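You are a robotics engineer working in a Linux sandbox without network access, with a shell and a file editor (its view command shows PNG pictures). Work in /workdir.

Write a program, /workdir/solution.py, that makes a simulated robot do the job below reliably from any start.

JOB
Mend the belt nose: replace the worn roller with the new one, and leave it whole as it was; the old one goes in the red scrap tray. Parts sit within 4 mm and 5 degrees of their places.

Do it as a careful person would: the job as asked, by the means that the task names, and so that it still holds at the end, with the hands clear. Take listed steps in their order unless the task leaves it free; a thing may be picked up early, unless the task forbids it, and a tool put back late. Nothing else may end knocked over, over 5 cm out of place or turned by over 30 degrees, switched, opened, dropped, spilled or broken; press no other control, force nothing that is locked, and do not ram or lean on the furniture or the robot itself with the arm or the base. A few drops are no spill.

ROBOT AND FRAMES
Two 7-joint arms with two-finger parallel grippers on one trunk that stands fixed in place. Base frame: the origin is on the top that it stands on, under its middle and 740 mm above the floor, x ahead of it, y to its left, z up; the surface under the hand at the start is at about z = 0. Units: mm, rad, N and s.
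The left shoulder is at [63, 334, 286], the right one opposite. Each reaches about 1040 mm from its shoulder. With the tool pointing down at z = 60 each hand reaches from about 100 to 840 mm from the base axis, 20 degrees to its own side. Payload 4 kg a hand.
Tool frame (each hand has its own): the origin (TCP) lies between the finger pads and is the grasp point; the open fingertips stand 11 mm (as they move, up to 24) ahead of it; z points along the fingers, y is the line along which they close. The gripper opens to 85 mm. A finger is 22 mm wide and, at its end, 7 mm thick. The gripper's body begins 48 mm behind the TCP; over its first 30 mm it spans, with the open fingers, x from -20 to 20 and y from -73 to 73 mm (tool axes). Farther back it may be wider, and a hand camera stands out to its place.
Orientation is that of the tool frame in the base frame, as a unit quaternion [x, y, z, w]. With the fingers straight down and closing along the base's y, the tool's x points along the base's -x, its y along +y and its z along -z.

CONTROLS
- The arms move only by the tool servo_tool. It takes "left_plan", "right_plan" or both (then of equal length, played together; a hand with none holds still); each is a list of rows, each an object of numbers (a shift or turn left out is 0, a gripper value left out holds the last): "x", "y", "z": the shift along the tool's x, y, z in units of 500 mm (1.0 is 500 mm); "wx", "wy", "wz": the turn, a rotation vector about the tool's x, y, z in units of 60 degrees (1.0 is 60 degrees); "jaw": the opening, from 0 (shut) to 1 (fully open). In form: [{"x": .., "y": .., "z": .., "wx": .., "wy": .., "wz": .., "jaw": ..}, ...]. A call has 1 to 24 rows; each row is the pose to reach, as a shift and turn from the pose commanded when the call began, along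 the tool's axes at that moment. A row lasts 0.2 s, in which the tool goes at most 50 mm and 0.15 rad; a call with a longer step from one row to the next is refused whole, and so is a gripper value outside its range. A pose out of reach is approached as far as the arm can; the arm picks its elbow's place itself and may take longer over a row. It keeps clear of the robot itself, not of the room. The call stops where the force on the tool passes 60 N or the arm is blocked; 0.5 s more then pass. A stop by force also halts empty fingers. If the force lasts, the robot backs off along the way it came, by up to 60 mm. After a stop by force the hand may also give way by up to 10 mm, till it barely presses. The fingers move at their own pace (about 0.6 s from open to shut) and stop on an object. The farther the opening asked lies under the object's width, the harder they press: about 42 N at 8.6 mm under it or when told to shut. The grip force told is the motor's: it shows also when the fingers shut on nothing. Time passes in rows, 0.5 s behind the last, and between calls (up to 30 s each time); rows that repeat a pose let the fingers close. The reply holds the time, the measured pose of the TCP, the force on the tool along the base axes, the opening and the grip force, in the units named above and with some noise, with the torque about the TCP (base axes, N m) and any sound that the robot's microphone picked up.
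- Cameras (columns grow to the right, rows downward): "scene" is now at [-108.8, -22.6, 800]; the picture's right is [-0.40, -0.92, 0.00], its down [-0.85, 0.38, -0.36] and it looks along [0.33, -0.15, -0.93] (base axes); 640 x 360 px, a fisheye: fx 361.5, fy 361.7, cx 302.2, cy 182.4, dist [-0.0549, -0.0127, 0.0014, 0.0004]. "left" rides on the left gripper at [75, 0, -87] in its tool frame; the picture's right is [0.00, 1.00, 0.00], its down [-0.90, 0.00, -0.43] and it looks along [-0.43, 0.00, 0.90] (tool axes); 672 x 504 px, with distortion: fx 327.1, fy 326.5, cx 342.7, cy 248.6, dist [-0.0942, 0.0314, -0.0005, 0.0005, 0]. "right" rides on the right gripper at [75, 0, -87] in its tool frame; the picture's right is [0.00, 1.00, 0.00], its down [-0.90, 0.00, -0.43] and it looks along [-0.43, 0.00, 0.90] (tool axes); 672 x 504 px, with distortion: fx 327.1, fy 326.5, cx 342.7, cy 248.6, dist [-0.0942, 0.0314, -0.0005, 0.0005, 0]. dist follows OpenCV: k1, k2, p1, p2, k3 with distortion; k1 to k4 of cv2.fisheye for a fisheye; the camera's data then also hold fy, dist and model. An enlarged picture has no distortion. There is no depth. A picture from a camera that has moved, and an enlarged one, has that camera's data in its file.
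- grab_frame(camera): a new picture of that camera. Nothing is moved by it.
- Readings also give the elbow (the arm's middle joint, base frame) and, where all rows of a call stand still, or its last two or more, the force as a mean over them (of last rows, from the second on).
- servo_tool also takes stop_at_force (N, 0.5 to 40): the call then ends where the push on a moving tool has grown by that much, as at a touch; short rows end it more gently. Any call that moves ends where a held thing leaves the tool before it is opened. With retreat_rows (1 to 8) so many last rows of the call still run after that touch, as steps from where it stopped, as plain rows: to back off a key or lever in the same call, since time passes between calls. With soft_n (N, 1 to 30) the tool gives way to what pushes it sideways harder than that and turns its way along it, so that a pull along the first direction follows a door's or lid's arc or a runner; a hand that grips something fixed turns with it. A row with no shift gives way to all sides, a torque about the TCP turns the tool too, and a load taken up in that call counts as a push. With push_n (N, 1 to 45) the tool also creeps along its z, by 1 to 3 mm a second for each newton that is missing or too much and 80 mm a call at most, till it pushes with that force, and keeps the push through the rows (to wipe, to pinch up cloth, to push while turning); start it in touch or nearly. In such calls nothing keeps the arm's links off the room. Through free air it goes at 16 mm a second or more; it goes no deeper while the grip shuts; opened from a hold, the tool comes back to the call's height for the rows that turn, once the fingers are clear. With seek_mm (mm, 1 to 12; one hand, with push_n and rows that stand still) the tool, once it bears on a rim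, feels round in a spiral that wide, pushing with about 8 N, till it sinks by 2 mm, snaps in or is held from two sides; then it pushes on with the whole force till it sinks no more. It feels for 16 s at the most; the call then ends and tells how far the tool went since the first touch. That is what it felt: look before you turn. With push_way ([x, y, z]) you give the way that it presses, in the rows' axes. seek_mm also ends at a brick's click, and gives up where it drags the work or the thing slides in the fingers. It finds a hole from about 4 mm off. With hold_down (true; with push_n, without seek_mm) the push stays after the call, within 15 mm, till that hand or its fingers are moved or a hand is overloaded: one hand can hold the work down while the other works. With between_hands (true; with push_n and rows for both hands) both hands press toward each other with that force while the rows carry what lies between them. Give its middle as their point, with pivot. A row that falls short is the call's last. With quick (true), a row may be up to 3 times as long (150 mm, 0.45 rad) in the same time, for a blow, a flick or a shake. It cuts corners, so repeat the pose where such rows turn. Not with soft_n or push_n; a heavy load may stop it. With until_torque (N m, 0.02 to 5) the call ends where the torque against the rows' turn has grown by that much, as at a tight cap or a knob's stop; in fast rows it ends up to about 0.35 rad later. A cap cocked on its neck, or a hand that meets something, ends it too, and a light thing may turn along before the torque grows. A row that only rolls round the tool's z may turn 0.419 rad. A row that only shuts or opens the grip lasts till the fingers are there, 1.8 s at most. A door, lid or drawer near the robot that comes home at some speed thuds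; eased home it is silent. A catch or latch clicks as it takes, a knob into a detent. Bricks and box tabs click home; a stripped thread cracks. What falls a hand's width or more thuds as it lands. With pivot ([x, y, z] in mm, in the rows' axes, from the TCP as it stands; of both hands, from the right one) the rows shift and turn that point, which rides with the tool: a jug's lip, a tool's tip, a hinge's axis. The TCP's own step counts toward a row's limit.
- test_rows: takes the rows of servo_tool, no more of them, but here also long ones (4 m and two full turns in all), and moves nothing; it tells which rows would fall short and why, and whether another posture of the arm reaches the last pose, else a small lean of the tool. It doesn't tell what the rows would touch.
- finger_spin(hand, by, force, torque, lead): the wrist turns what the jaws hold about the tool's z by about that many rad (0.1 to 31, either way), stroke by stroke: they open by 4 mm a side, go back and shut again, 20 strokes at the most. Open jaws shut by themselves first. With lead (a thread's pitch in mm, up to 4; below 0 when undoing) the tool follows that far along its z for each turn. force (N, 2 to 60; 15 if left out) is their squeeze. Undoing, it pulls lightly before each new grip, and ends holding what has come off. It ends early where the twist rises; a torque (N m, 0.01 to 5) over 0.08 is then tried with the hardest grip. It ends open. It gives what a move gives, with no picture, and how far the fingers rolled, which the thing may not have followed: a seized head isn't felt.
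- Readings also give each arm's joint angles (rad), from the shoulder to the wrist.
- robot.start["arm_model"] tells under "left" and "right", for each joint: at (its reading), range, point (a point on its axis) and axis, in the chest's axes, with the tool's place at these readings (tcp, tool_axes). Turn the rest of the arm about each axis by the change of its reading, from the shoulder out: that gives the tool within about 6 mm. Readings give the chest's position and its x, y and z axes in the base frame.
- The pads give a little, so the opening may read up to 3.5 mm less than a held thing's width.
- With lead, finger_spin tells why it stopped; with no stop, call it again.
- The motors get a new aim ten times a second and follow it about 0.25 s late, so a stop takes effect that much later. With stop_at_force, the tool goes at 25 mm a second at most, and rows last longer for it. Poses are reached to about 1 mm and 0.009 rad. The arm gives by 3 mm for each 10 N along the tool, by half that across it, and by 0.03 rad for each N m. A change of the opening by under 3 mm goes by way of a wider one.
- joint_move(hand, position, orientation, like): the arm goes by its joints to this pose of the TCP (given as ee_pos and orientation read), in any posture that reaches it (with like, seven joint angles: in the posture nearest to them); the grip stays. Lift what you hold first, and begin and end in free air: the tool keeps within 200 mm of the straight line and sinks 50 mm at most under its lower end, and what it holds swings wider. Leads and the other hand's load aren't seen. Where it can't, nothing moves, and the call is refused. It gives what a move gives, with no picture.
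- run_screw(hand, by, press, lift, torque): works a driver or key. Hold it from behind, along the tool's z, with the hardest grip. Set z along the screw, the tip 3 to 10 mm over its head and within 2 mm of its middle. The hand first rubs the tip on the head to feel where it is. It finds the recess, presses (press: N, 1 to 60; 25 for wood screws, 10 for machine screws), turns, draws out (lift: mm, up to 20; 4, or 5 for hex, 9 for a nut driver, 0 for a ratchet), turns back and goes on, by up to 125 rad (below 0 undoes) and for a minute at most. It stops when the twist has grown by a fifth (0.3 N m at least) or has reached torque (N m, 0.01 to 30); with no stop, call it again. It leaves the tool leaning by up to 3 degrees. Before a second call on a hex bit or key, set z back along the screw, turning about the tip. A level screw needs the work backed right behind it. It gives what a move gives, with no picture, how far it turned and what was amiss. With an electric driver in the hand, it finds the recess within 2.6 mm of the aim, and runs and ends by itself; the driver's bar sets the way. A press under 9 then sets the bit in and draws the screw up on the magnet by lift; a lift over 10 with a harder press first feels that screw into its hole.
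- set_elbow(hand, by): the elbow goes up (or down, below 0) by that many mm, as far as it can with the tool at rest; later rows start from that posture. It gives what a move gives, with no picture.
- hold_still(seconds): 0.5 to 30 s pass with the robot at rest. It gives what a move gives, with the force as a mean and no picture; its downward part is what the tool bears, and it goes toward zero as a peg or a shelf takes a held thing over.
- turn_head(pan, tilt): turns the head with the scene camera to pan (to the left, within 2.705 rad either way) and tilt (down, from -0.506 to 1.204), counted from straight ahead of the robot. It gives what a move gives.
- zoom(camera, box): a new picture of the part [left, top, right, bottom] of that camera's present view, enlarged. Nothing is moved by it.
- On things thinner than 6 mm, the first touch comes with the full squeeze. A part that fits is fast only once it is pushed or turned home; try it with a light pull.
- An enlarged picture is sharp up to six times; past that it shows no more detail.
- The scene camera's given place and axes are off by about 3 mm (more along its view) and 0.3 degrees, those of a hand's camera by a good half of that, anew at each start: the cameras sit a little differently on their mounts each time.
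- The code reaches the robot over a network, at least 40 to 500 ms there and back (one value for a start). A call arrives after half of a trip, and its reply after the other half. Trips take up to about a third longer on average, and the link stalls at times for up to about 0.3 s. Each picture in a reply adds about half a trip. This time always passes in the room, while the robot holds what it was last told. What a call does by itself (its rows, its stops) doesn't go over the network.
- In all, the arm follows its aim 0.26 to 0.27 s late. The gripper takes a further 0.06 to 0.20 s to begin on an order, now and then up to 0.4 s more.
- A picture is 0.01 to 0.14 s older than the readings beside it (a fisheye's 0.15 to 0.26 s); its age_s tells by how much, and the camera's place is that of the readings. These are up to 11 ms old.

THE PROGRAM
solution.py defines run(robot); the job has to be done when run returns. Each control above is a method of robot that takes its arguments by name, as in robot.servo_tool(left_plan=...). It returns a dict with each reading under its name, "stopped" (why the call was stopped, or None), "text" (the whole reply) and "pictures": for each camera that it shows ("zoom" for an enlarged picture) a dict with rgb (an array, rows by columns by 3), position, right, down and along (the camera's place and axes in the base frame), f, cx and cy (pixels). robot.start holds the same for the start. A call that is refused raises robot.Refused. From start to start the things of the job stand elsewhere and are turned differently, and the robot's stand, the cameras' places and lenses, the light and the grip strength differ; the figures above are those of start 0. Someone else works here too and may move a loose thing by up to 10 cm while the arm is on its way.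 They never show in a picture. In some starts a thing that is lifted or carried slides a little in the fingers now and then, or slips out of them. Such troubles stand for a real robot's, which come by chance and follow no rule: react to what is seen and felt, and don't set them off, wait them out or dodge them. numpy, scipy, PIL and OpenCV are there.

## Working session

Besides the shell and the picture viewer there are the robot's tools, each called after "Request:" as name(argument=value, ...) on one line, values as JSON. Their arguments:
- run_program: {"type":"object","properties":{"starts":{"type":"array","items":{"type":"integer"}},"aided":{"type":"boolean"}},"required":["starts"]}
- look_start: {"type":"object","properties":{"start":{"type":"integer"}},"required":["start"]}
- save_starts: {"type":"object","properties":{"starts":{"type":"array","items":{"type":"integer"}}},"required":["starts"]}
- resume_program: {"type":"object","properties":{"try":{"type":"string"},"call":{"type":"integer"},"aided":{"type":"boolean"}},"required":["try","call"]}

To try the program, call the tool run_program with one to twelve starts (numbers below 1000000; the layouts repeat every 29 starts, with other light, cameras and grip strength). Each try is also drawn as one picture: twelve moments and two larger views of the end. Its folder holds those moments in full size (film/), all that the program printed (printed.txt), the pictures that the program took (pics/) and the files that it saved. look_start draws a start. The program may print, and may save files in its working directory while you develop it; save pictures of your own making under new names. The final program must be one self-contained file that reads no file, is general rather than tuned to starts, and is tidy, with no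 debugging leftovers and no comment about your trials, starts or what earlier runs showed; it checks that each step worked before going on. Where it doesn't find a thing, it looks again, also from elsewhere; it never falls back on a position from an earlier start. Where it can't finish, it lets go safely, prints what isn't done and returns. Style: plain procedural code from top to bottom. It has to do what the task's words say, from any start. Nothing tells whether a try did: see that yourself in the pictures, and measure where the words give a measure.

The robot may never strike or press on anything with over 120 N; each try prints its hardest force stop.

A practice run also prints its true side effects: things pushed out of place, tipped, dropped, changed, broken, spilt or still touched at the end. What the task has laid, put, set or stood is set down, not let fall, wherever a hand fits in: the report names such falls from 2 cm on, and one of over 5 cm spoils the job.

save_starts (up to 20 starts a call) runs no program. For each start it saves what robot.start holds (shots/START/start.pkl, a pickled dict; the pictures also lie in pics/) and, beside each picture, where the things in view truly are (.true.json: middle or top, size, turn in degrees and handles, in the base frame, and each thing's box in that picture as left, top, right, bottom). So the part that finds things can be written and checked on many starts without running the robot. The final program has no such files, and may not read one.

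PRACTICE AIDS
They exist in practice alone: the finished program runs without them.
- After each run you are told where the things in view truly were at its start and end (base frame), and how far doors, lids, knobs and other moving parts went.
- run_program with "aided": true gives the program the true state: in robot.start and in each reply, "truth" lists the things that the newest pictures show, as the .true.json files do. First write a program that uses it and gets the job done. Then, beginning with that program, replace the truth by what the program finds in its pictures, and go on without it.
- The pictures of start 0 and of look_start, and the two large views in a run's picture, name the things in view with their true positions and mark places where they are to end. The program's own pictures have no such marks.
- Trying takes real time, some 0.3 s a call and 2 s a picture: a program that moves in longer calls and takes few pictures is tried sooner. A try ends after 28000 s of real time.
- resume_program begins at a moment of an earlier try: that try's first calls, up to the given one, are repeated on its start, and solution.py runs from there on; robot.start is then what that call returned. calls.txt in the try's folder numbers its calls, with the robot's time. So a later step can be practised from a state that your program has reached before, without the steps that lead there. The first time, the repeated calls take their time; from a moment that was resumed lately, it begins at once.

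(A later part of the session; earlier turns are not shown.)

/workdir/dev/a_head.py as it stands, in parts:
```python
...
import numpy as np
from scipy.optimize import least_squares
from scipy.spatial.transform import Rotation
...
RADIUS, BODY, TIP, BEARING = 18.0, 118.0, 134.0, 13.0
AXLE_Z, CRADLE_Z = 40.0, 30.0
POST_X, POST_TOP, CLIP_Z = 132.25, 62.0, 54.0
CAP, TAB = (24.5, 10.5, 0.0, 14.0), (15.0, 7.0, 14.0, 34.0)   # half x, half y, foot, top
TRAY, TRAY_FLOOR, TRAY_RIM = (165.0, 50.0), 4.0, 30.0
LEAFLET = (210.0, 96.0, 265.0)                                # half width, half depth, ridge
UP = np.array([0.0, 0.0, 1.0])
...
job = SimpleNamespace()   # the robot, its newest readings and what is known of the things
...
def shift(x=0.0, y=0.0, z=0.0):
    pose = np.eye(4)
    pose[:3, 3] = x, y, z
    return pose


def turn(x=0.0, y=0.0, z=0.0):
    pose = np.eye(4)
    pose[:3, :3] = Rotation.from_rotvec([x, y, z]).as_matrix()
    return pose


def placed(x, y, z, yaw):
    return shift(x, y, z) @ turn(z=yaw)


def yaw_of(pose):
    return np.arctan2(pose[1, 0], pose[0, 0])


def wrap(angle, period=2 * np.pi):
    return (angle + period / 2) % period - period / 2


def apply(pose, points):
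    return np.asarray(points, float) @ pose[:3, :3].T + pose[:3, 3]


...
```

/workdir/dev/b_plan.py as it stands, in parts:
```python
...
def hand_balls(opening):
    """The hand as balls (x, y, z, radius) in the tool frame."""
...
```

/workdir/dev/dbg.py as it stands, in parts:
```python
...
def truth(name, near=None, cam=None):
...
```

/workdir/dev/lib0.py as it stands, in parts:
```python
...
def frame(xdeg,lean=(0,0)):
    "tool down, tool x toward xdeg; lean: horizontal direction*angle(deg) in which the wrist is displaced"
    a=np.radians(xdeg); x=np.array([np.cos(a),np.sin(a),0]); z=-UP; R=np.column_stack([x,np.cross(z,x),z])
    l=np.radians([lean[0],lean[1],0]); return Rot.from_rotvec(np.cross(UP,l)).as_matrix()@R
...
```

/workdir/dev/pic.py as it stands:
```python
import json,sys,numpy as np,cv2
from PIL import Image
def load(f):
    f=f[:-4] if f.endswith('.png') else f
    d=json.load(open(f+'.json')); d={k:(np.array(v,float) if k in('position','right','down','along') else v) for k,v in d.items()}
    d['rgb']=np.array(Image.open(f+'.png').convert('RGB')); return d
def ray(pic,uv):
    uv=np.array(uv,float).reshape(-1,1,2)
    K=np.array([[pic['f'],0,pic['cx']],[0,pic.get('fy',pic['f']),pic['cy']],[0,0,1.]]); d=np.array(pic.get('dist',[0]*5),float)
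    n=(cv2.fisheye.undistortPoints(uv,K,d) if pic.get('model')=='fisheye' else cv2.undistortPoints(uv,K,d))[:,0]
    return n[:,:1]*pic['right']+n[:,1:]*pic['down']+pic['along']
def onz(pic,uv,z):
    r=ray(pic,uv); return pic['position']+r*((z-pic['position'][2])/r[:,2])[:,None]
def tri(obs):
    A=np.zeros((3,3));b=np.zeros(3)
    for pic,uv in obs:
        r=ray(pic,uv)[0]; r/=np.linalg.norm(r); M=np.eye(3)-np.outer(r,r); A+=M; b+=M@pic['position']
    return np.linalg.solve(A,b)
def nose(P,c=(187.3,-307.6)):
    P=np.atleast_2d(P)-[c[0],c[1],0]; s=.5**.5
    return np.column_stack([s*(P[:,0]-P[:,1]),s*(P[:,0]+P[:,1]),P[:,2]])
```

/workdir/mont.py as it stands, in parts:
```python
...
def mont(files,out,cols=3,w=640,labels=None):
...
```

View /tmp/m1.png

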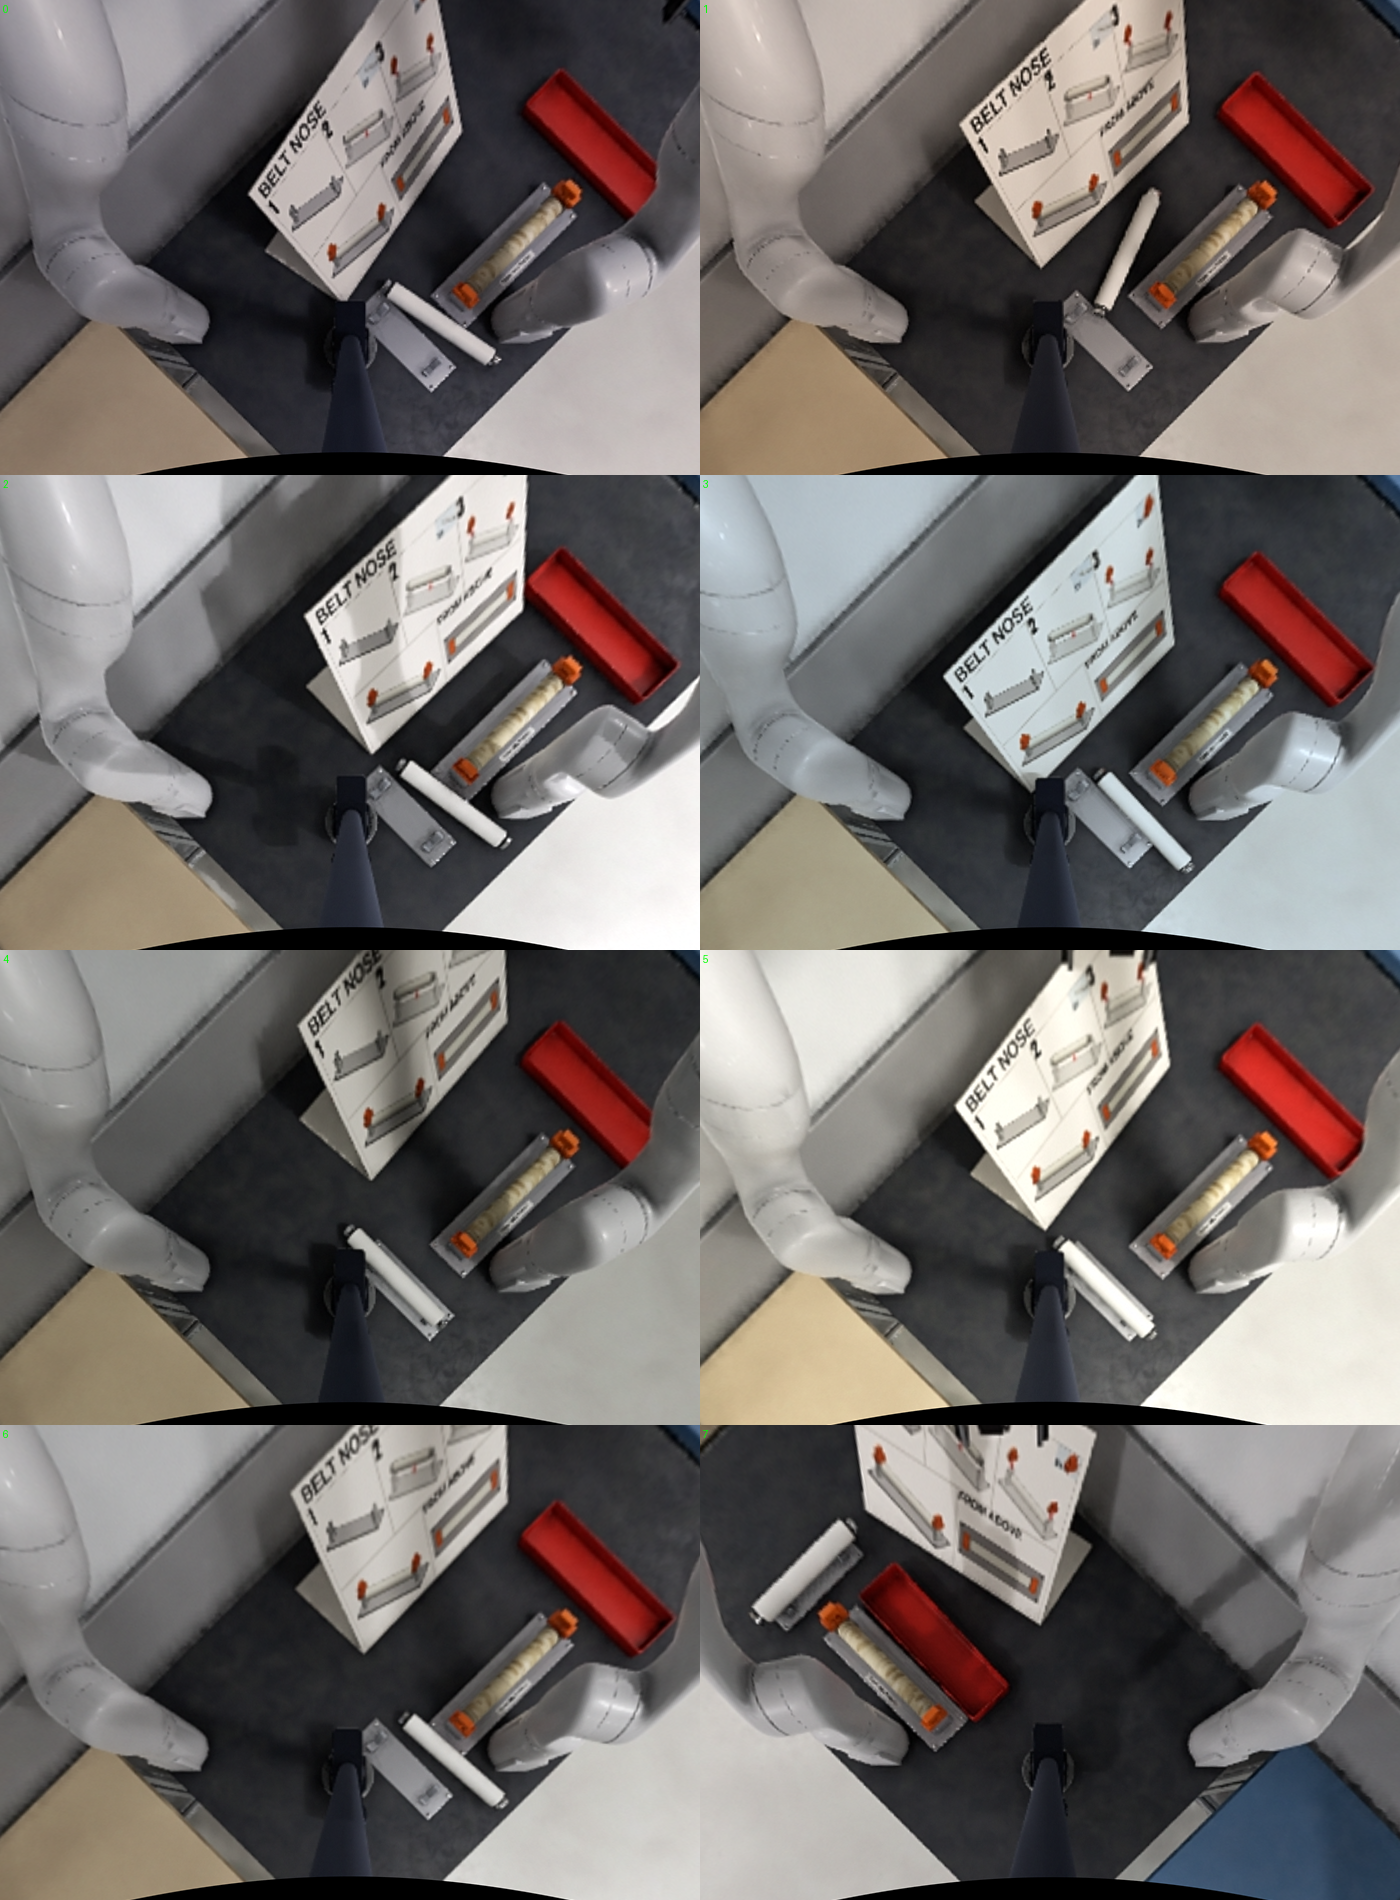

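```bash
cd /workdir && cat > dev/d_see.py <<'E'
# ---------------------------------------------------------------- pictures

def ramp(values, low, high):
    return np.clip((values - low) / (high - low), 0, 1)


def develop(camera, picture):
    """A picture with its camera's pose, freed of its colour cast and split into layers."""
    rgb = picture["rgb"].astype(np.float32) + 1
    if "dist" in picture:
        lit = rgb[(rgb.min(axis=2) > 30) & (rgb.max(axis=2) < 250)]
        tints = lit / lit.mean(axis=1, keepdims=True)
        job.cast[camera] = np.median(tints[np.ptp(tints, axis=1) < 0.25], axis=0)
    red, green, blue = cv2.split(rgb / job.cast[camera])
    hue = (green - blue) / np.maximum(red - blue, 1)
    vivid = (red - blue) / (red + 20)
    layers = {"light": np.log((red + green + blue) / 3 + 15),
              "red": ramp(vivid, 0.3, 0.5) * ramp(hue, 0.2, 0.12),
              "orange": ramp(vivid, 0.25, 0.55) * ramp(hue, 0.12, 0.2) * ramp(hue, 0.62, 0.5),
              "tan": ramp(vivid, 0.1, 0.2) * ramp(hue, 0.5, 0.6)}
    pose = shift(*picture["position"])
    pose[:3, :3] = np.column_stack([picture[axis] for axis in ("right", "down", "along")])
    return SimpleNamespace(camera=camera, pose=pose, lens=picture, layers=layers)


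def eye(view):
    """The camera's pose, set right by what is known of how it sits on its mount."""
    return view.pose @ job.mounts[view.camera]


def pixels(view, points):
    """Where points, given in the camera's frame, fall in its picture."""
    lens = view.lens
    flat = points[..., :2] / np.maximum(points[..., 2:], 1)
    radius = np.linalg.norm(flat, axis=-1, keepdims=True) + 1e-9
    if lens.get("model") == "fisheye":
        angle = np.arctan(radius)
        flat = flat * angle / radius * np.polyval([*lens["dist"][::-1], 1], angle ** 2)
    elif "dist" in lens:
        flat = cv2.projectPoints(np.insert(flat.reshape(-1, 2), 2, 1, axis=1), np.zeros(3), np.zeros(3),
                                 np.eye(3), np.array(lens["dist"], float))[0].reshape(flat.shape)
    return flat * [lens["f"], lens.get("fy", lens["f"])] + [lens["cx"], lens["cy"]]


def project(view, points):
    return pixels(view, apply(np.linalg.inv(eye(view)), points))


def sample(view, layer, places):
    return cv2.remap(view.layers[layer], places.astype(np.float32), None, cv2.INTER_LINEAR,
                     borderMode=cv2.BORDER_REPLICATE)


def scan(view, score, period=np.pi, centre=(200, 0), reach=700):
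    """The pose on the table that scores best, and its score.

    The score is made from patch(layer, z, x0, x1, y0, y1): a layer's mean over a level
    rectangle in the frame of the thing sought.
    """
    def overhead(layer, z):
        if (layer, z) not in flat:
            flat[layer, z] = sample(view, layer, project(view, grid + z * UP))
        if (layer, z) not in turned:
            turned[layer, z] = cv2.warpAffine(flat[layer, z], spin, grid.shape[:2], borderMode=cv2.BORDER_REPLICATE)
        return turned[layer, z]

    def patch(layer, z, x0, x1, y0, y1):
        means = cv2.blur(overhead(layer, z), (2 * int((x1 - x0) / cell / 2) + 1, 2 * int((y1 - y0) / cell / 2) + 1))
        return np.roll(means, (-round((y0 + y1) / cell / 2), -round((x0 + x1) / cell / 2)), (0, 1))

    cell = 3.0
    middle = int((reach + 150) / cell)
    steps = cell * np.arange(-middle, middle + 1)
    offsets = np.stack([*np.meshgrid(steps, steps), np.zeros((len(steps),) * 2)], axis=-1)
    grid, beyond = offsets + [*centre, 0], np.linalg.norm(offsets, axis=-1) > reach
    flat, best = {}, (None, -np.inf)
    for yaw in np.arange(0, period, np.radians(3)):
        turned, spin = {}, cv2.getRotationMatrix2D((middle, middle), np.degrees(yaw), 1)
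        scores = np.where(beyond, -np.inf, score(patch))
        peak = np.unravel_index(np.argmax(scores), scores.shape)
        if scores[peak] > best[1]:
            best = placed(*centre, 0, yaw) @ shift(*offsets[peak]), scores[peak]
    return best


# ---------------------------------------------------------------- what things look like from above

def like_nose(patch):
    clips = [patch("orange", 72, x - 9, x + 9, -18, 18) for x in (-POST_X, POST_X)]
    return np.minimum(*clips) * (1 + sum(clips)) / 3 * patch("tan", AXLE_Z, -90, 90, -12, 12)


def like_tray(patch):
    (x, y), z = TRAY, TRAY_RIM
    return (patch("red", z, -x, x, -y, y) * 2 - patch("red", z, -x - 12, x + 12, -y - 12, y + 12))


def like_roller(patch):
    z = (RADIUS + CRADLE_Z) / 2
    steps = []
    for x in (-78, 0, 78):
        inside = patch("light", z, x - 39, x + 39, -12, 12)
        steps += [inside - patch("light", z, x - 39, x + 39, y - 3, y + 3) for y in (-24, 24)]
    steps += [patch("light", z, x - 6, x + 6, -12, 12) - patch("light", z, 1.2 * x - 9, 1.2 * x + 9, -15, 15)
              for x in (-108, 108)]
    steps = np.minimum(steps, 0.7)
    return steps.mean(axis=0) + steps.min(axis=0) - patch("tan", z, -BODY, BODY, -12, 12)


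def like_cradle(patch):
    (x, y), z = CRADLE, 6
    steps = [patch("light", z, a, a + x, s * (y - 6) - 3, s * (y - 6) + 3)
             - patch("light", z, a, a + x, s * (y + 6) - 3, s * (y + 6) + 3) for a in (-x, 0) for s in (-1, 1)]
    steps += [patch("light", z, s * (x - 6) - 3, s * (x - 6) + 3, -y, y)
              - patch("light", z, s * (x + 6) - 3, s * (x + 6) + 3, -y, y) for s in (-1, 1)]
    return np.clip(steps, -0.1, 0.5).mean(axis=0)


def like_leaflet(patch):
    width, depth, height = LEAFLET
    foot = depth * (1 - 20 / height)
    steps = [patch("light", 20, x - 70, x + 70, foot - 3, foot + 3)
             - patch("light", 0, x - 70, x + 70, depth + 3, depth + 21) for x in (-140, 0, 140)]
    steps += [patch("light", 20, x - 9, x + 9, foot - 3, foot + 3)
              - patch("light", 20, 1.12 * x - 9, 1.12 * x + 9, foot - 3, foot + 3) for x in (12 - width, width - 12)]
    steps = np.minimum(steps, 1.0)
    printed = patch("orange", 80, -width, width, depth * 0.7 - 30, depth * 0.7 + 30)
    return (steps.mean(axis=0) + steps.min(axis=0) / 2) * ramp(printed, 0, 0.01)


E
sed -i 's/^TRAY, TRAY_FLOOR/CRADLE = (109.0, 35.0)\nTRAY, TRAY_FLOOR/' dev/a_head.py
cat > dev/tsurvey.py <<'E'
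import sys,glob,time; sys.path.insert(0,'/workdir'); sys.path.insert(0,'/workdir/dev')
from pic import load, Image, json; from mont import mont
exec(open('/workdir/dev/a_head.py').read()+open('/workdir/dev/d_see.py').read())
np.set_printoptions(precision=1,suppress=True,linewidth=170)
job.cast={}; job.mounts={'scene':np.eye(4)}
ims=[]
for f in sys.argv[1:]:
    p=load(f); v=develop('scene',p); tr=json.load(open(f.split('/pics')[0]+'/truth.json'))
    im=cv2.resize(p['rgb'],None,fx=2,fy=2,interpolation=cv2.INTER_CUBIC); out=f[5:16]; t0=time.time()
    for name,fn,per,half,z in (('worn roller',like_nose,np.pi,(158,46),6),('scrap tray',like_tray,np.pi,TRAY,30),('new roller',like_roller,np.pi,(118,18),24),('cradle',like_cradle,np.pi,CRADLE,6),('leaflet',like_leaflet,2*np.pi,LEAFLET[:2],0)):
        pose,s=scan(v,fn,per)
        c=project(v,apply(pose,[(a*half[0],b*half[1],z) for a,b in((1,1),(1,-1),(-1,-1),(-1,1))]))
        cv2.polylines(im,[np.int32(c*2)],True,(0,255,0),1)
        t=[t for t in tr if t['name']==name]
        out+=f' |{name[:4]} {s:.2f} '+(f"{pose[:2,3]-t[0]['centre'][:2]} {wrap(np.degrees(yaw_of(pose))-t[0]['yaw'],90):.0f}" if t else f'{pose[:2,3]} {np.degrees(yaw_of(pose)):.0f}')
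    print(out,round(time.time()-t0,1)); ims.append(Image.fromarray(im))
mont(ims,'/tmp/m1.png',3,640)
E
python3 dev/tsurvey.py runs/009_start*/pics/002_scene.png
```

```text
009_start29 |worn 0.95 [2.4 0.4] 0 |scra 1.04 [-1.1 15.8] 0 |new  1.40 [-0.8 -9.1] -2 |crad 0.50 [  19.7 -108.2] 45 |leaf 1.50 [10.8 -0.8] -2 15.4
009_start30 |worn 0.97 [2.4 8.9] 0 |scra 1.13 [4.3 5.2] 0 |new  1.40 [10.  -1.2] 1 |crad 0.50 [  20.3 -105.3] 42 |leaf 1.50 [3.8 7.4] -3 14.5
009_start31 |worn 0.92 [2.4 0.4] 0 |scra 1.13 [ 4.3 -3.3] 0 |new  1.40 [-1.5 -6.9] -2 |crad 0.50 [  19.9 -113.8] 42 |leaf 1.50 [14.5 -6.2] -2 15.3
009_start32 |worn 0.94 [-1.8  4.7] 0 |scra 1.13 [-4.2  5.2] 0 |new  1.23 [-6.3 -5. ] 2 |crad 0.39 [ 365.5 -521.8] 45 |leaf 1.50 [3.1 4.1] -1 16.0
009_start33 |worn 0.95 [0.3 2.5] 0 |scra 1.13 [-1.1 -1.1] 0 |new  1.15 [ 3.8 -4.6] 0 |crad 0.45 [  17.6 -114.6] 45 |leaf 1.50 [ 5.7 -3.4] -1 12.5
009_start34 |worn 0.97 [4.5 2.5] 0 |scra 1.02 [-1.1 20.1] 0 |new  1.15 [10.3 -2.3] 0 |crad 0.47 [  23.9 -112.4] 45 |leaf 1.50 [12.1 -0.9] -2 14.4
009_start35 |worn 0.93 [6.6 4.7] 0 |scra 1.08 [-5.3 20.1] 0 |new  1.40 [4.1 2. ] -3 |crad 0.50 [  22.3 -107.5] 42 |leaf 1.50 [12.8  0.3] -1 13.8
009_start36 |worn 0.94 [ 0.3 11. ] 0 |scra 1.13 [-12.7  22.2] 0 |new  1.20 [ 3.8 -0.3] 0 |crad 0.44 [  17.6 -106.1] 45 |leaf 1.50 [ 5.9 10. ] 0 14.8
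009_start37 |worn 0.94 [2.4 8.9] 0 |scra 1.12 [-10.6  20.1] 0 |new  1.10 [ 3.8 -4.6] 0 |crad 0.44 [  17.6 -110.3] 45 |leaf 1.50 [2.2 4.4] 1 13.7
009_start38 |worn 0.96 [-4.   6.8] 0 |scra 1.13 [-4.2  5.2] 0 |new  1.40 [-8.8 -4.1] -1 |crad 0.50 [  16.1 -105.1] 42 |leaf 1.50 [1.5 5.2] -2 16.6
009_start39 |worn 0.91 [6.6 4.7] 0 |scra 1.13 [-5.3 15.8] 0 |new  1.07 [ 8.1 -4.6] 0 |crad 0.44 [  17.6 -115.8] 42 |leaf 1.50 [15.1  0.6] -1 14.4
009_start40 |worn 0.96 [ 6.6 -0.4] 0 |scra 1.17 [5.6 1.3] -1 |new  1.04 [16.5 13. ] 0 |crad 0.36 [708.5   6.9] 63 |leaf 1.50 [18.3  0.9] 0 14.9
```

View /tmp/m1.png

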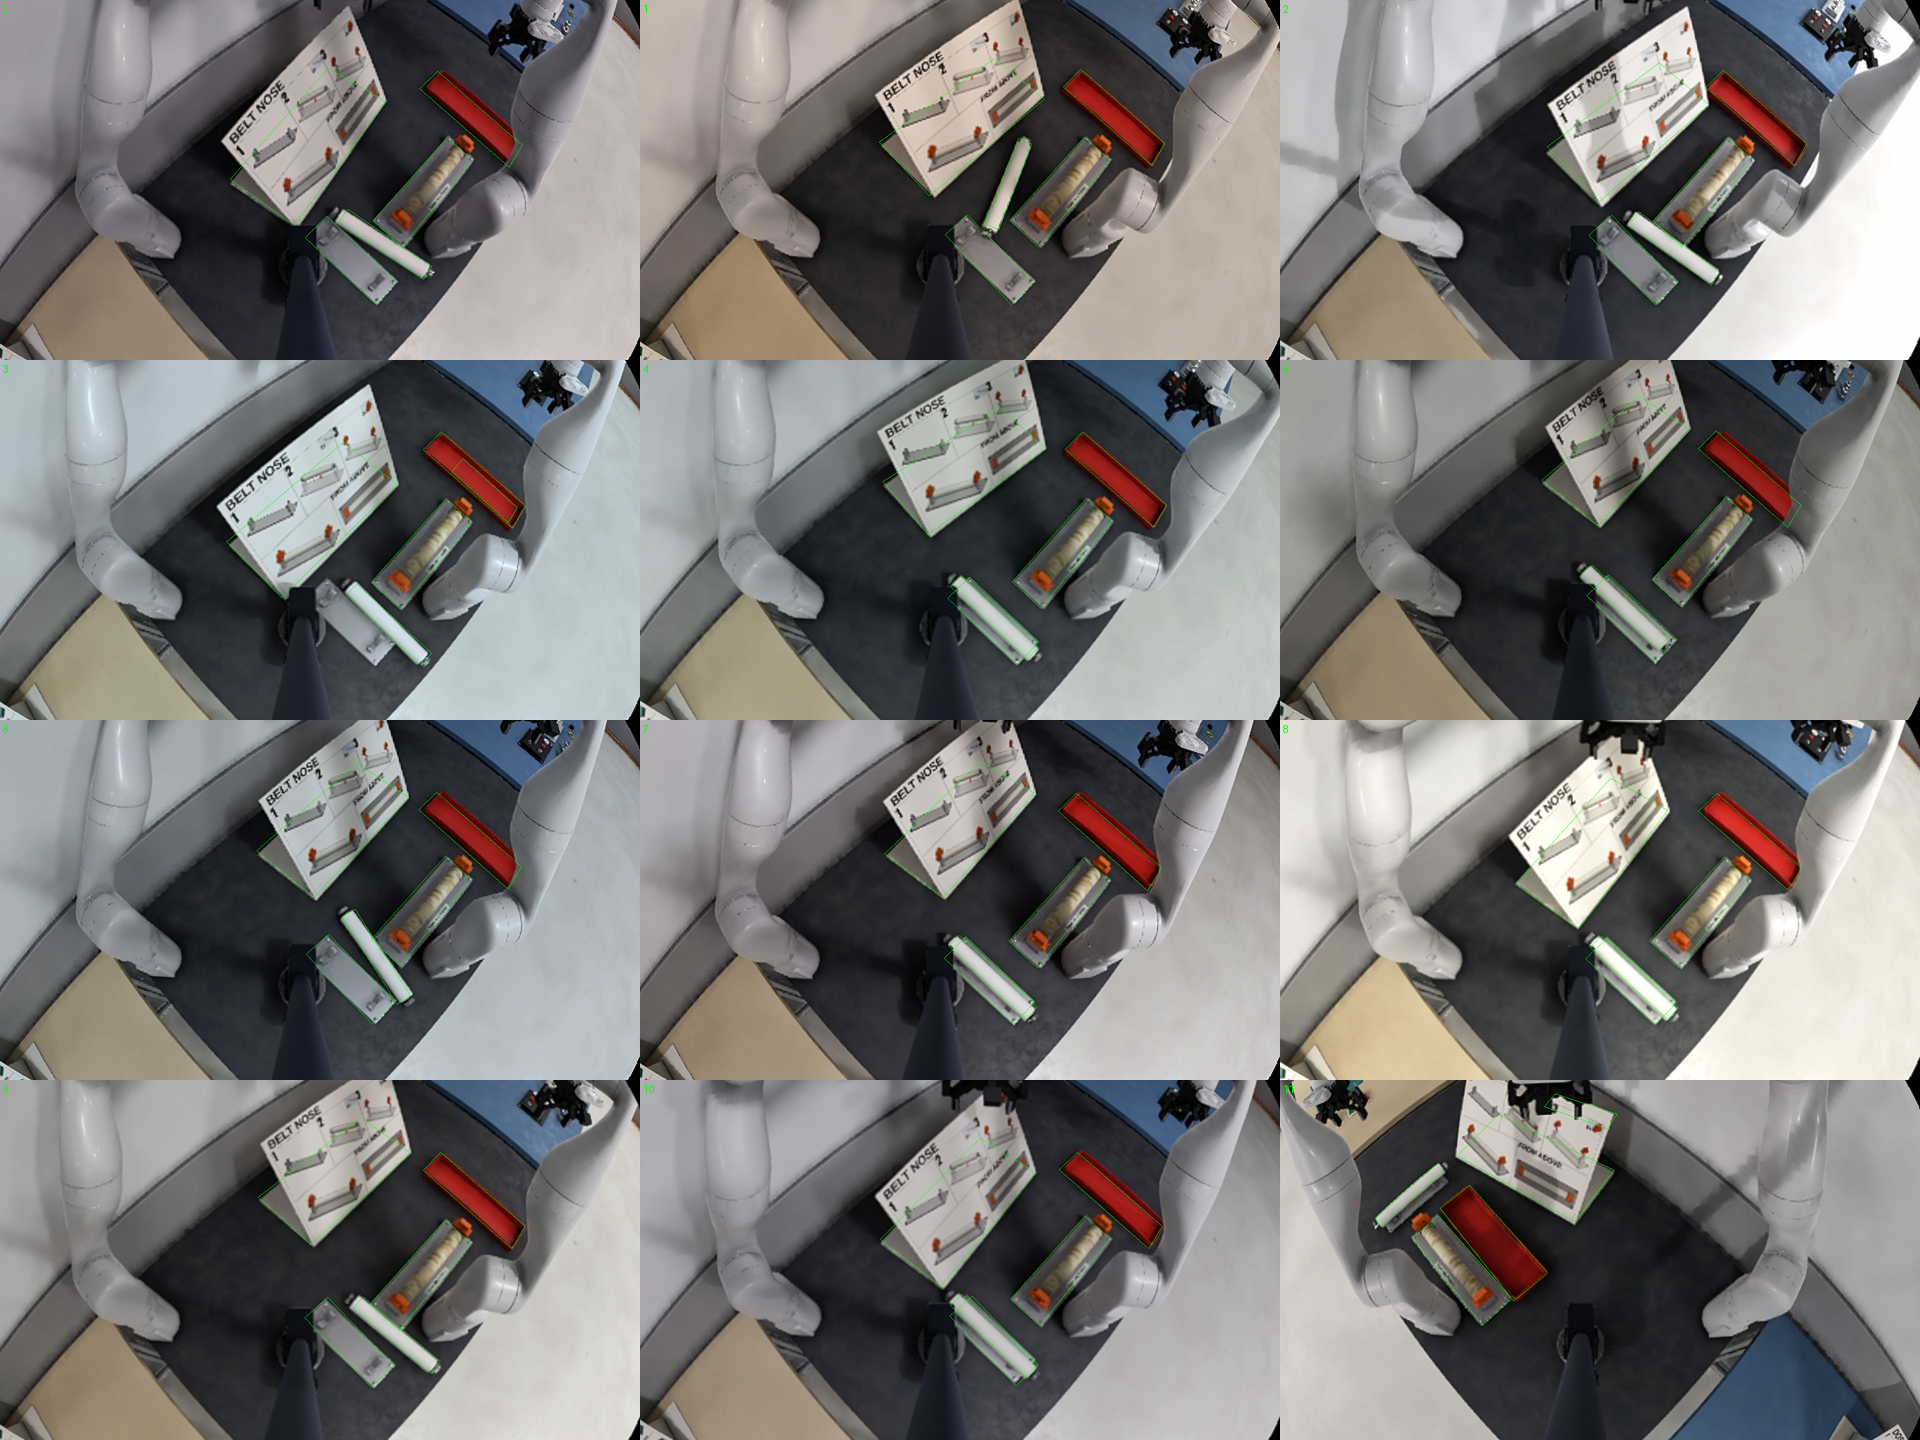

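```bash
cd /workdir && cat > dev/d_see.py <<'E'
# ---------------------------------------------------------------- pictures

def ramp(values, low, high):
    return np.clip((values - low) / (high - low), 0, 1)


def develop(camera, picture):
    """A picture with its camera's pose, freed of its colour cast and split into layers."""
    rgb = picture["rgb"].astype(np.float32) + 1
    if "dist" in picture:
        lit = rgb[(rgb.min(axis=2) > 30) & (rgb.max(axis=2) < 250)]
        tints = lit / lit.mean(axis=1, keepdims=True)
        job.cast[camera] = np.median(tints[np.ptp(tints, axis=1) < 0.25], axis=0)
    red, green, blue = cv2.split(rgb / job.cast[camera])
    light = (red + green + blue) / 3 + 10
    hue, vivid = (green - blue) / np.maximum(red - blue, 1), (red - blue) / (red + 20)
    table = np.median(light[(light < np.percentile(light, 85) / 2 + 20) & (np.abs(vivid) < 0.2)])
    layers = {"light": light / 100,
              "bare": ramp(light / table, 1.75, 1.35) * ramp(np.abs(vivid), 0.3, 0.2),
              "red": ramp(vivid, 0.3, 0.5) * ramp(hue, 0.2, 0.12),
              "orange": ramp(vivid, 0.25, 0.55) * ramp(hue, 0.12, 0.2) * ramp(hue, 0.62, 0.5),
              "tan": ramp(vivid, 0.1, 0.2) * ramp(hue, 0.5, 0.6)}
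    pose = shift(*picture["position"])
    pose[:3, :3] = np.column_stack([picture[axis] for axis in ("right", "down", "along")])
    return SimpleNamespace(camera=camera, pose=pose, lens=picture, layers=layers, robot=robot_balls())


def eye(view):
    """The camera's pose, set right by what is known of how it sits on its mount."""
    return view.pose @ job.mounts[view.camera]


def pixels(view, points):
    """Where points, given in the camera's frame, fall in its picture."""
    lens = view.lens
    flat = points[..., :2] / np.maximum(points[..., 2:], 1)
    radius = np.linalg.norm(flat, axis=-1, keepdims=True) + 1e-9
    if lens.get("model") == "fisheye":
        angle = np.arctan(radius)
        flat = flat * angle / radius * np.polyval([*lens["dist"][::-1], 1], angle ** 2)
    elif "dist" in lens:
        k1, k2, p1, p2, k3 = lens["dist"]
        square = np.minimum(radius, 1.5) ** 2
        flat = flat * (np.polyval([k3, k2, k1, 1], square) + 2 * flat @ [[p2], [p1]]) + square * [p2, p1]
    return flat * [lens["f"], lens.get("fy", lens["f"])] + [lens["cx"], lens["cy"]]


def project(view, points):
    return pixels(view, apply(np.linalg.inv(eye(view)), points))


def sample(view, layer, places):
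    return cv2.remap(view.layers[layer], places.astype(np.float32), None, cv2.INTER_LINEAR,
                     borderMode=cv2.BORDER_REPLICATE)


def paint_over(view, layer, value, points):
    """Blot out a known thing, given by its corners."""
    cv2.fillConvexPoly(view.layers[layer], cv2.convexHull(np.int32(project(view, points).round())), value)


def scan(view, score, centre=(200, 0), reach=700, period=np.pi):
    """The pose on the table that scores best, and its score.

    The score is made from patch(layer, z, x0, x1, y0, y1): a layer's mean over a level
    rectangle in the frame of the thing sought.
    """
    def patch(layer, z, x0, x1, y0, y1):
        if (layer, z) not in level:
            level[layer, z] = sample(view, layer, project(view, grid + z * UP))
        if (layer, z) not in turned:
            turned[layer, z] = cv2.warpAffine(level[layer, z], spin, grid.shape[:2], borderMode=cv2.BORDER_REPLICATE)
        means = cv2.blur(turned[layer, z], [2 * int(side / cell / 2) + 1 for side in (x1 - x0, y1 - y0)])
        return np.roll(means, (-round((y0 + y1) / cell / 2), -round((x0 + x1) / cell / 2)), (0, 1))

    cell = 4.0
    middle = int((reach + 170) / cell)
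    steps = cell * np.arange(-middle, middle + 1)
    offsets = np.stack([*np.meshgrid(steps, steps), np.zeros((len(steps),) * 2)], axis=-1)
    grid, beyond = offsets + [*centre, 0], np.linalg.norm(offsets, axis=-1) > reach
    level, best = {}, (None, -np.inf)
    for yaw in np.arange(0, period, np.radians(4)):
        turned, spin = {}, cv2.getRotationMatrix2D((middle, middle), np.degrees(yaw), 1)
        scores = np.where(beyond, -np.inf, score(patch))
        peak = np.unravel_index(np.argmax(scores), scores.shape)
        if scores[peak] > best[1]:
            best = placed(*centre, 0, yaw) @ shift(*offsets[peak]), scores[peak]
    return best


# ---------------------------------------------------------------- what things look like from above

def contrast(pairs):
    """How much lighter the first of each pair is, on the whole and at the least."""
    steps = np.array([(inside - outside) / (inside + outside) for inside, outside in pairs])
    return steps.mean(axis=0) + steps.min(axis=0)


def like_nose(patch):
    clips = [patch("orange", 72, x - 9, x + 9, -18, 18) for x in (-POST_X, POST_X)]
    return clips[0] * clips[1] * patch("tan", AXLE_Z, -90, 90, -12, 12)


def like_tray(patch):
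    (x, y), z = TRAY, TRAY_RIM
    return 2 * patch("red", z, -x, x, -y, y) - patch("red", z, -x - 12, x + 12, -y - 12, y + 12) \
        - patch("bare", z, -x, x, -y, y)


def like_new_roller(patch):
    z = (RADIUS + CRADLE_Z) / 2
    thirds = {x: patch("light", z, x - 39, x + 39, -12, 12) for x in (-78, 0, 78)}
    pairs = [(inside, patch("light", z, x - 39, x + 39, y, y)) for x, inside in thirds.items() for y in (-24, 24)]
    pairs += [(patch("light", z, x - 6, x + 6, -12, 12), patch("light", z, 1.2 * x - 9, 1.2 * x + 9, -15, 15))
              for x in (-108, 108)]
    return contrast(pairs) - patch("tan", z, -BODY, BODY, -12, 12)


def like_cradle(patch):
    (x, y), z = CRADLE, 6
    rims = [patch("bare", z, -x, x, s * (y + 6), s * (y + 6)) + patch("bare", z, s * (x + 6), s * (x + 6), -y, y)
            - patch("bare", z, -x, x, s * (y - 6), s * (y - 6)) - patch("bare", z, s * (x - 6), s * (x - 6), -y, y)
            for s in (-1, 1)]
    return sum(rims) / 4 - patch("bare", z, -x, x, -y, y) / 2


def like_leaflet(patch):
    width, depth, height = LEAFLET
    foot = depth * (1 - 20 / height)
    pairs = [(patch("light", 20, x - 70, x + 70, foot, foot), patch("light", 0, x - 70, x + 70, depth + 4, depth + 20))
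             for x in (-140, 0, 140)]
    pairs += [(patch("light", 20, x - 9, x + 9, foot, foot), patch("light", 20, 1.12 * x - 9, 1.12 * x + 9, foot, foot))
              for x in (12 - width, width - 12)]
    printed = patch("orange", 80, -width, width, depth * 0.7 - 30, depth * 0.7 + 30)
    return contrast(pairs) * ramp(printed, 0, 0.01)


# ---------------------------------------------------------------- fitting outlines

def block(x, y, foot, top):
    return np.array(list(product((-x, x), (-y, y), (foot, top))), float)


def drum(start, end, radius):
    angles = np.radians(np.arange(0, 360, 6))
    return np.array([(x, radius * np.cos(a), radius * np.sin(a))
                     for x in np.linspace(start, end, 2 + int((end - start) / 30)) for a in angles])


# A shape is the layer in which it stands out and the corners of its convex parts.
CLIP_SHAPE = "orange", [block(*CAP), block(*TAB)]
TRAY_SHAPE = "red", [block(*TRAY, 0, TRAY_RIM)]
ROLLER_SHAPE = "light", [drum(-BODY, BODY, RADIUS), drum(-TIP, 8 - TIP, BEARING), drum(TIP - 8, TIP, BEARING)]


def outline(view, parts, pose):
    """Points of a shape on its outline in a picture, with their pixels and outward directions.

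    The pose is in the camera's frame. What the robot hides is left out.
    """
    def flat(points):
        seen = apply(pose, points)
        return np.float32(seen[:, :2] / seen[:, 2:] * view.lens["f"])

    rims = [part[apply(pose, part)[:, 2] > 25] for part in parts]
    rims = [rim[cv2.convexHull(flat(rim), returnPoints=False)[:, 0]] for rim in rims if len(rim) > 3]
    points, ahead = np.zeros((2, 0, 3))
    for rim in rims:
        loop = np.vstack([rim, rim[:1]])
        run = np.append(0, np.cumsum(np.linalg.norm(np.diff(flat(loop), axis=0), axis=1)))
        marks = np.arange(0, run[-1] - 1, min(5, run[-1] / 40))
        here, on = (np.column_stack([np.interp(marks + lead, run, axis) for axis in loop.T]) for lead in (0, 1))
        others = [flat(other) for other in rims if other is not rim]
        free = [all(cv2.pointPolygonTest(other, spot, False) < 0 for other in others) for spot in flat(here).tolist()]
        points, ahead = np.vstack([points, here[free]]), np.vstack([ahead, on[free]])
    rays = apply(pose, points)
    spots = pixels(view, rays)
    outward = (pixels(view, apply(pose, ahead)) - spots) @ [[0, -1], [1, 0]]
    balls = apply(np.linalg.inv(eye(view)), view.robot[:, :3])
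    nearest = np.clip(rays @ balls.T / (rays ** 2).sum(axis=1)[:, None], 0, 1)[..., None] * rays[:, None]
    shown = ((np.linalg.norm(nearest - balls, axis=-1) > view.robot[:, 3]).all(axis=1)
             & (spots > 6).all(axis=1) & (spots < np.array(view.layers["light"].shape[::-1]) - 6).all(axis=1))
    return points[shown], spots[shown], (outward / np.linalg.norm(outward, axis=1)[:, None])[shown]


def edges_across(view, layer, spots, outward, offsets):
    """For each outline point, how well an edge stands out (0 to 1) at each offset in pixels."""
    values = sample(view, layer, spots[:, None] + outward[:, None] * offsets[:, None])
    drop = -gaussian_filter1d(values, 2, axis=1, order=1) * 2
    if layer == "light":
        drop, faint = np.maximum(drop, -drop), 0.02
    else:
        drop, faint = np.maximum(drop, 0), 0.05
    return drop / (faint + maximum_filter1d(drop, 13, axis=1))


def fit(sights, spread):
    """Values, each within three spreads of 0, that lay outlines best on the pictures' edges.

    sights(values) lists (view, shape, the shape's pose in the camera's frame). With the values
    comes, for each of them, the share of the outline that bears it out.
    """
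    spread = np.array(spread, float)
    best, offsets = np.zeros(len(spread)), np.arange(-60, 60.1, 0.5)
    for reach in (3.0, 1.0):
        nudged = [sights((best + 0.01 * axis) * spread) for axis in np.eye(len(spread))]
        edges, slopes = np.zeros((0, len(offsets))), np.zeros((0, len(spread)))
        for k, (view, (layer, parts), pose) in enumerate(sights(best * spread)):
            points, spots, outward = outline(view, parts, pose)
            if len(points):
                edges = np.vstack([edges, edges_across(view, layer, spots, outward, offsets)])
                slopes = np.vstack([slopes, np.column_stack(
                    [((pixels(view, apply(n[k][2], points)) - spots) * outward).sum(axis=1) / 0.01 for n in nudged])])

        def met(table, steps):
            places = np.clip((slopes @ steps - offsets[0]) * 2, 0, len(offsets) - 1.001)
            whole, rows = places.astype(int), np.arange(len(table))[:, None]
            return table[rows, whole] + (places - whole) * (table[rows, whole + 1] - table[rows, whole])

        table = edges + (gaussian_filter1d(edges, 8, axis=1) if reach > 1 else 0)
        step = differential_evolution(
            lambda steps: ((best[:, None] + steps) ** 2).sum(axis=0) / 2 - met(table, steps).sum(axis=0),
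            [(-reach, reach)] * len(spread), strategy="randtobest1bin", popsize=25, maxiter=120, tol=1e-4, seed=0,
            polish=False, x0=0 * best, vectorized=True, updating="deferred").x
        best = best + step
    found = met(maximum_filter1d(edges, 5, axis=1), step[:, None]) > 0.55
    return best * spread, (found * np.abs(slopes)).sum(axis=0) / (np.abs(slopes).sum(axis=0) + spread)


def moved(values):
    """A pose from three shifts (mm) and three turns (degrees)."""
    return shift(*values[:3]) @ turn(*np.radians(values[3:6]))


def measure(views, shape, guess, spread):
    """Where a thing is, from a guess and its spreads in its own frame, and how sure that is."""
    loose = np.eye(6)[np.flatnonzero(spread)]
    values, support = fit(lambda values: [(view, shape, np.linalg.inv(eye(view)) @ guess @ moved(values @ loose))
                                          for view in views], loose @ spread)
    return guess @ moved(values @ loose), support


E
sed -i 's/^from scipy.optimize import least_squares/from scipy.ndimage import gaussian_filter1d, maximum_filter1d\nfrom scipy.optimize import differential_evolution/' dev/a_head.py
cat > dev/off.py <<'E'
import sys,glob,time; sys.path.insert(0,'/workdir'); sys.path.insert(0,'/workdir/dev')
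from pic import load, Image, json; from mont import mont
exec(open('/workdir/dev/a_head.py').read()+open('/workdir/dev/b_plan.py').read()+open('/workdir/dev/d_see.py').read())
np.set_printoptions(precision=1,suppress=True,linewidth=190)
job.cast={}; job.mounts={c:np.eye(4) for c in('scene','left','right')}
RB=[np.array([[0,0,-5000,1.]])]
def robot_balls(): return RB[0]
CAM=shift(75,0,-87); CAM[:3,:3]=np.array([[0,1,0],[-.902,0,-.431],[-.431,0,.902]]).T
def hview(f,w):
    v=develop(f.split('_')[-1].split('.')[0],load(f)); T=v.pose@np.linalg.inv(CAM); b=hand_balls(w); v.robot=np.column_stack([apply(T,b[:,:3]),b[:,3]]); v.tool=T; return v
def draw(v,shape,poses,sc=2,crop=None):
    im=cv2.resize(v.lens['rgb'],None,fx=sc,fy=sc,interpolation=cv2.INTER_CUBIC)
    for pose,col in zip(poses,((0,255,0),(0,128,255),(255,0,255))):
        _,s,o=outline(v,shape[1],np.linalg.inv(eye(v))@pose)
        for a,b in zip(s,o): cv2.circle(im,tuple(np.int32((a+.5)*sc*16-8)),16,col,-1,cv2.LINE_AA,4)
    im=Image.fromarray(im)
    if crop:
        c=(project(v,poses[0][:3,3]+[0,0,10])*sc).astype(int); im=im.crop((c[0]-crop*sc,c[1]-crop*sc,c[0]+crop*sc,c[1]+crop*sc))
    return im
E
cat > dev/tsurvey.py <<'E'
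exec(open('/workdir/dev/off.py').read())
ims=[];bs=[]
for f in sys.argv[1:]:
    p=load(f); v=develop('scene',p); tr=json.load(open(f.split('/pics')[0]+'/truth.json'))
    im=cv2.resize(p['rgb'],None,fx=2,fy=2,interpolation=cv2.INTER_CUBIC); out=f[5:16]; t0=time.time(); P={}
    for name,fn,per,half,z in (('worn roller',like_nose,np.pi,(158,46),6),('scrap tray',like_tray,np.pi,TRAY,30),('new roller',like_new_roller,np.pi,(118,18),24),('leaflet',like_leaflet,2*np.pi,LEAFLET[:2],0),('cradle',like_cradle,np.pi,CRADLE,6)):
        if name=='cradle':
            paint_over(v,'bare',.5,apply(P['worn roller'],block(158,46,0,20))); paint_over(v,'bare',.5,apply(P['scrap tray'],TRAY_SHAPE[1][0])); paint_over(v,'bare',.5,apply(P['new roller']@shift(z=24),drum(-TIP,TIP,20)))
            pose,s=scan(v,fn,P['new roller'][:2,3],250)
        else: pose,s=scan(v,fn,period=per)
        P[name]=pose
        c=project(v,apply(pose,[(a*half[0],b*half[1],z) for a,b in((1,1),(1,-1),(-1,-1),(-1,1))]))
        cv2.polylines(im,[np.int32(c*2)],True,(0,255,0),1)
        t=[t for t in tr if t['name']==name]
        out+=f' |{name[:4]} {s:.2f} '+(f"{pose[:2,3]-t[0]['centre'][:2]} {wrap(np.degrees(yaw_of(pose))-t[0]['yaw'],90):.0f}" if t else f'{pose[:2,3]} {np.degrees(yaw_of(pose)):.0f}')
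    print(out,round(time.time()-t0,1)); ims.append(Image.fromarray(im)); bs.append(Image.fromarray(np.uint8(v.layers['bare']*255)).convert('RGB'))
mont(ims,'/tmp/m1.png',3,640); mont(bs,'/tmp/m2.png',4,400)
E
python3 dev/tsurvey.py runs/009_start*/pics/002_scene.png
```

```text
009_start29 |worn 0.96 [ 4.2 -0.5] 1 |scra 0.98 [ 0.5 15.2] -1 |new  0.83 [ 0.4 -0.9] 0 |leaf 1.12 [ 6.4 -0.1] -2 |crad 0.61 [  17.6 -110.5] 44 6.9
009_start30 |worn 0.96 [1.3 7.9] 1 |scra 1.12 [2.2 6.7] -1 |new  0.89 [7.2 0. ] 1 |leaf 1.07 [-0.7  6.1] 1 |crad 0.72 [  18.9 -104.8] 44 5.9
009_start31 |worn 0.92 [1.4 2.3] 1 |scra 1.12 [ 2.  -4.6] -1 |new  0.96 [-0.1 -2.9] -1 |leaf 1.27 [ 3.3 -4.2] -2 |crad 0.71 [  21.8 -111.2] 44 6.8
009_start32 |worn 0.94 [-1.5  5.1] 1 |scra 1.12 [-3.4  6.8] -1 |new  0.74 [-1.8  1.8] 1 |leaf 1.07 [-6.1 -0.2] 0 |crad 0.66 [  14.3 -107.1] 44 6.8
009_start33 |worn 0.95 [1.4 2.3] 1 |scra 1.12 [ 0.2 -1.7] -1 |new  0.58 [ 1.7 -8.5] -1 |leaf 1.08 [-0.2 -4.7] -2 |crad 0.25 [-164.2 -280.1] 136 5.6
009_start34 |worn 0.97 [4.1 5.2] 1 |scra 0.97 [-5.1 15.3] -1 |new  0.54 [11.5  0.3] -1 |leaf 0.97 [ 0.3 -1.9] 0 |crad 0.29 [  22.7 -110.1] 44 6.3
009_start35 |worn 0.94 [7.  2.4] 1 |scra 1.06 [-5.1 15.3] -1 |new  0.93 [5.9 2.1] -1 |leaf 1.03 [-0.9 -0.5] 1 |crad 0.76 [  22.  -107.5] 44 5.3
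009_start36 |worn 0.94 [1.3 7.9] 1 |scra 1.11 [-11.7  21.1] -1 |new  0.64 [ 4.7 -0.1] -1 |leaf 1.13 [-5.3  7.8] -1 |crad 0.23 [-161.1 -277.3] 136 5.9
009_start37 |worn 0.93 [1.3 7.9] 1 |scra 1.11 [-8.9 18.2] -1 |new  0.54 [10.3 -0.2] -1 |leaf 1.05 [-3.2  2.1] 1 |crad 0.48 [250.3 -29.2] 144 5.1
009_start38 |worn 0.96 [-4.4  7.8] 1 |scra 1.12 [-3.4  6.8] -1 |new  0.83 [-9.1  1.5] -1 |leaf 1.06 [-7.9  4.1] -1 |crad 0.80 [  14.4 -105.5] 44 5.8
009_start39 |worn 0.90 [7.  2.4] 1 |scra 1.12 [8.8 0.9] -1 |new  0.51 [16.  -0.3] -1 |leaf 1.01 [6.7 1.2] -2 |crad 0.44 [246.8 -43.4] 140 5.6
009_start40 |worn 0.96 [9.9 0.4] -1 |scra 1.16 [7.5 0.3] 1 |new  0.53 [  -5.8 -361.5] 11 |leaf 1.05 [2.8 2.7] -1 |crad 0.34 [431.1  70.9] 56 6.5
```

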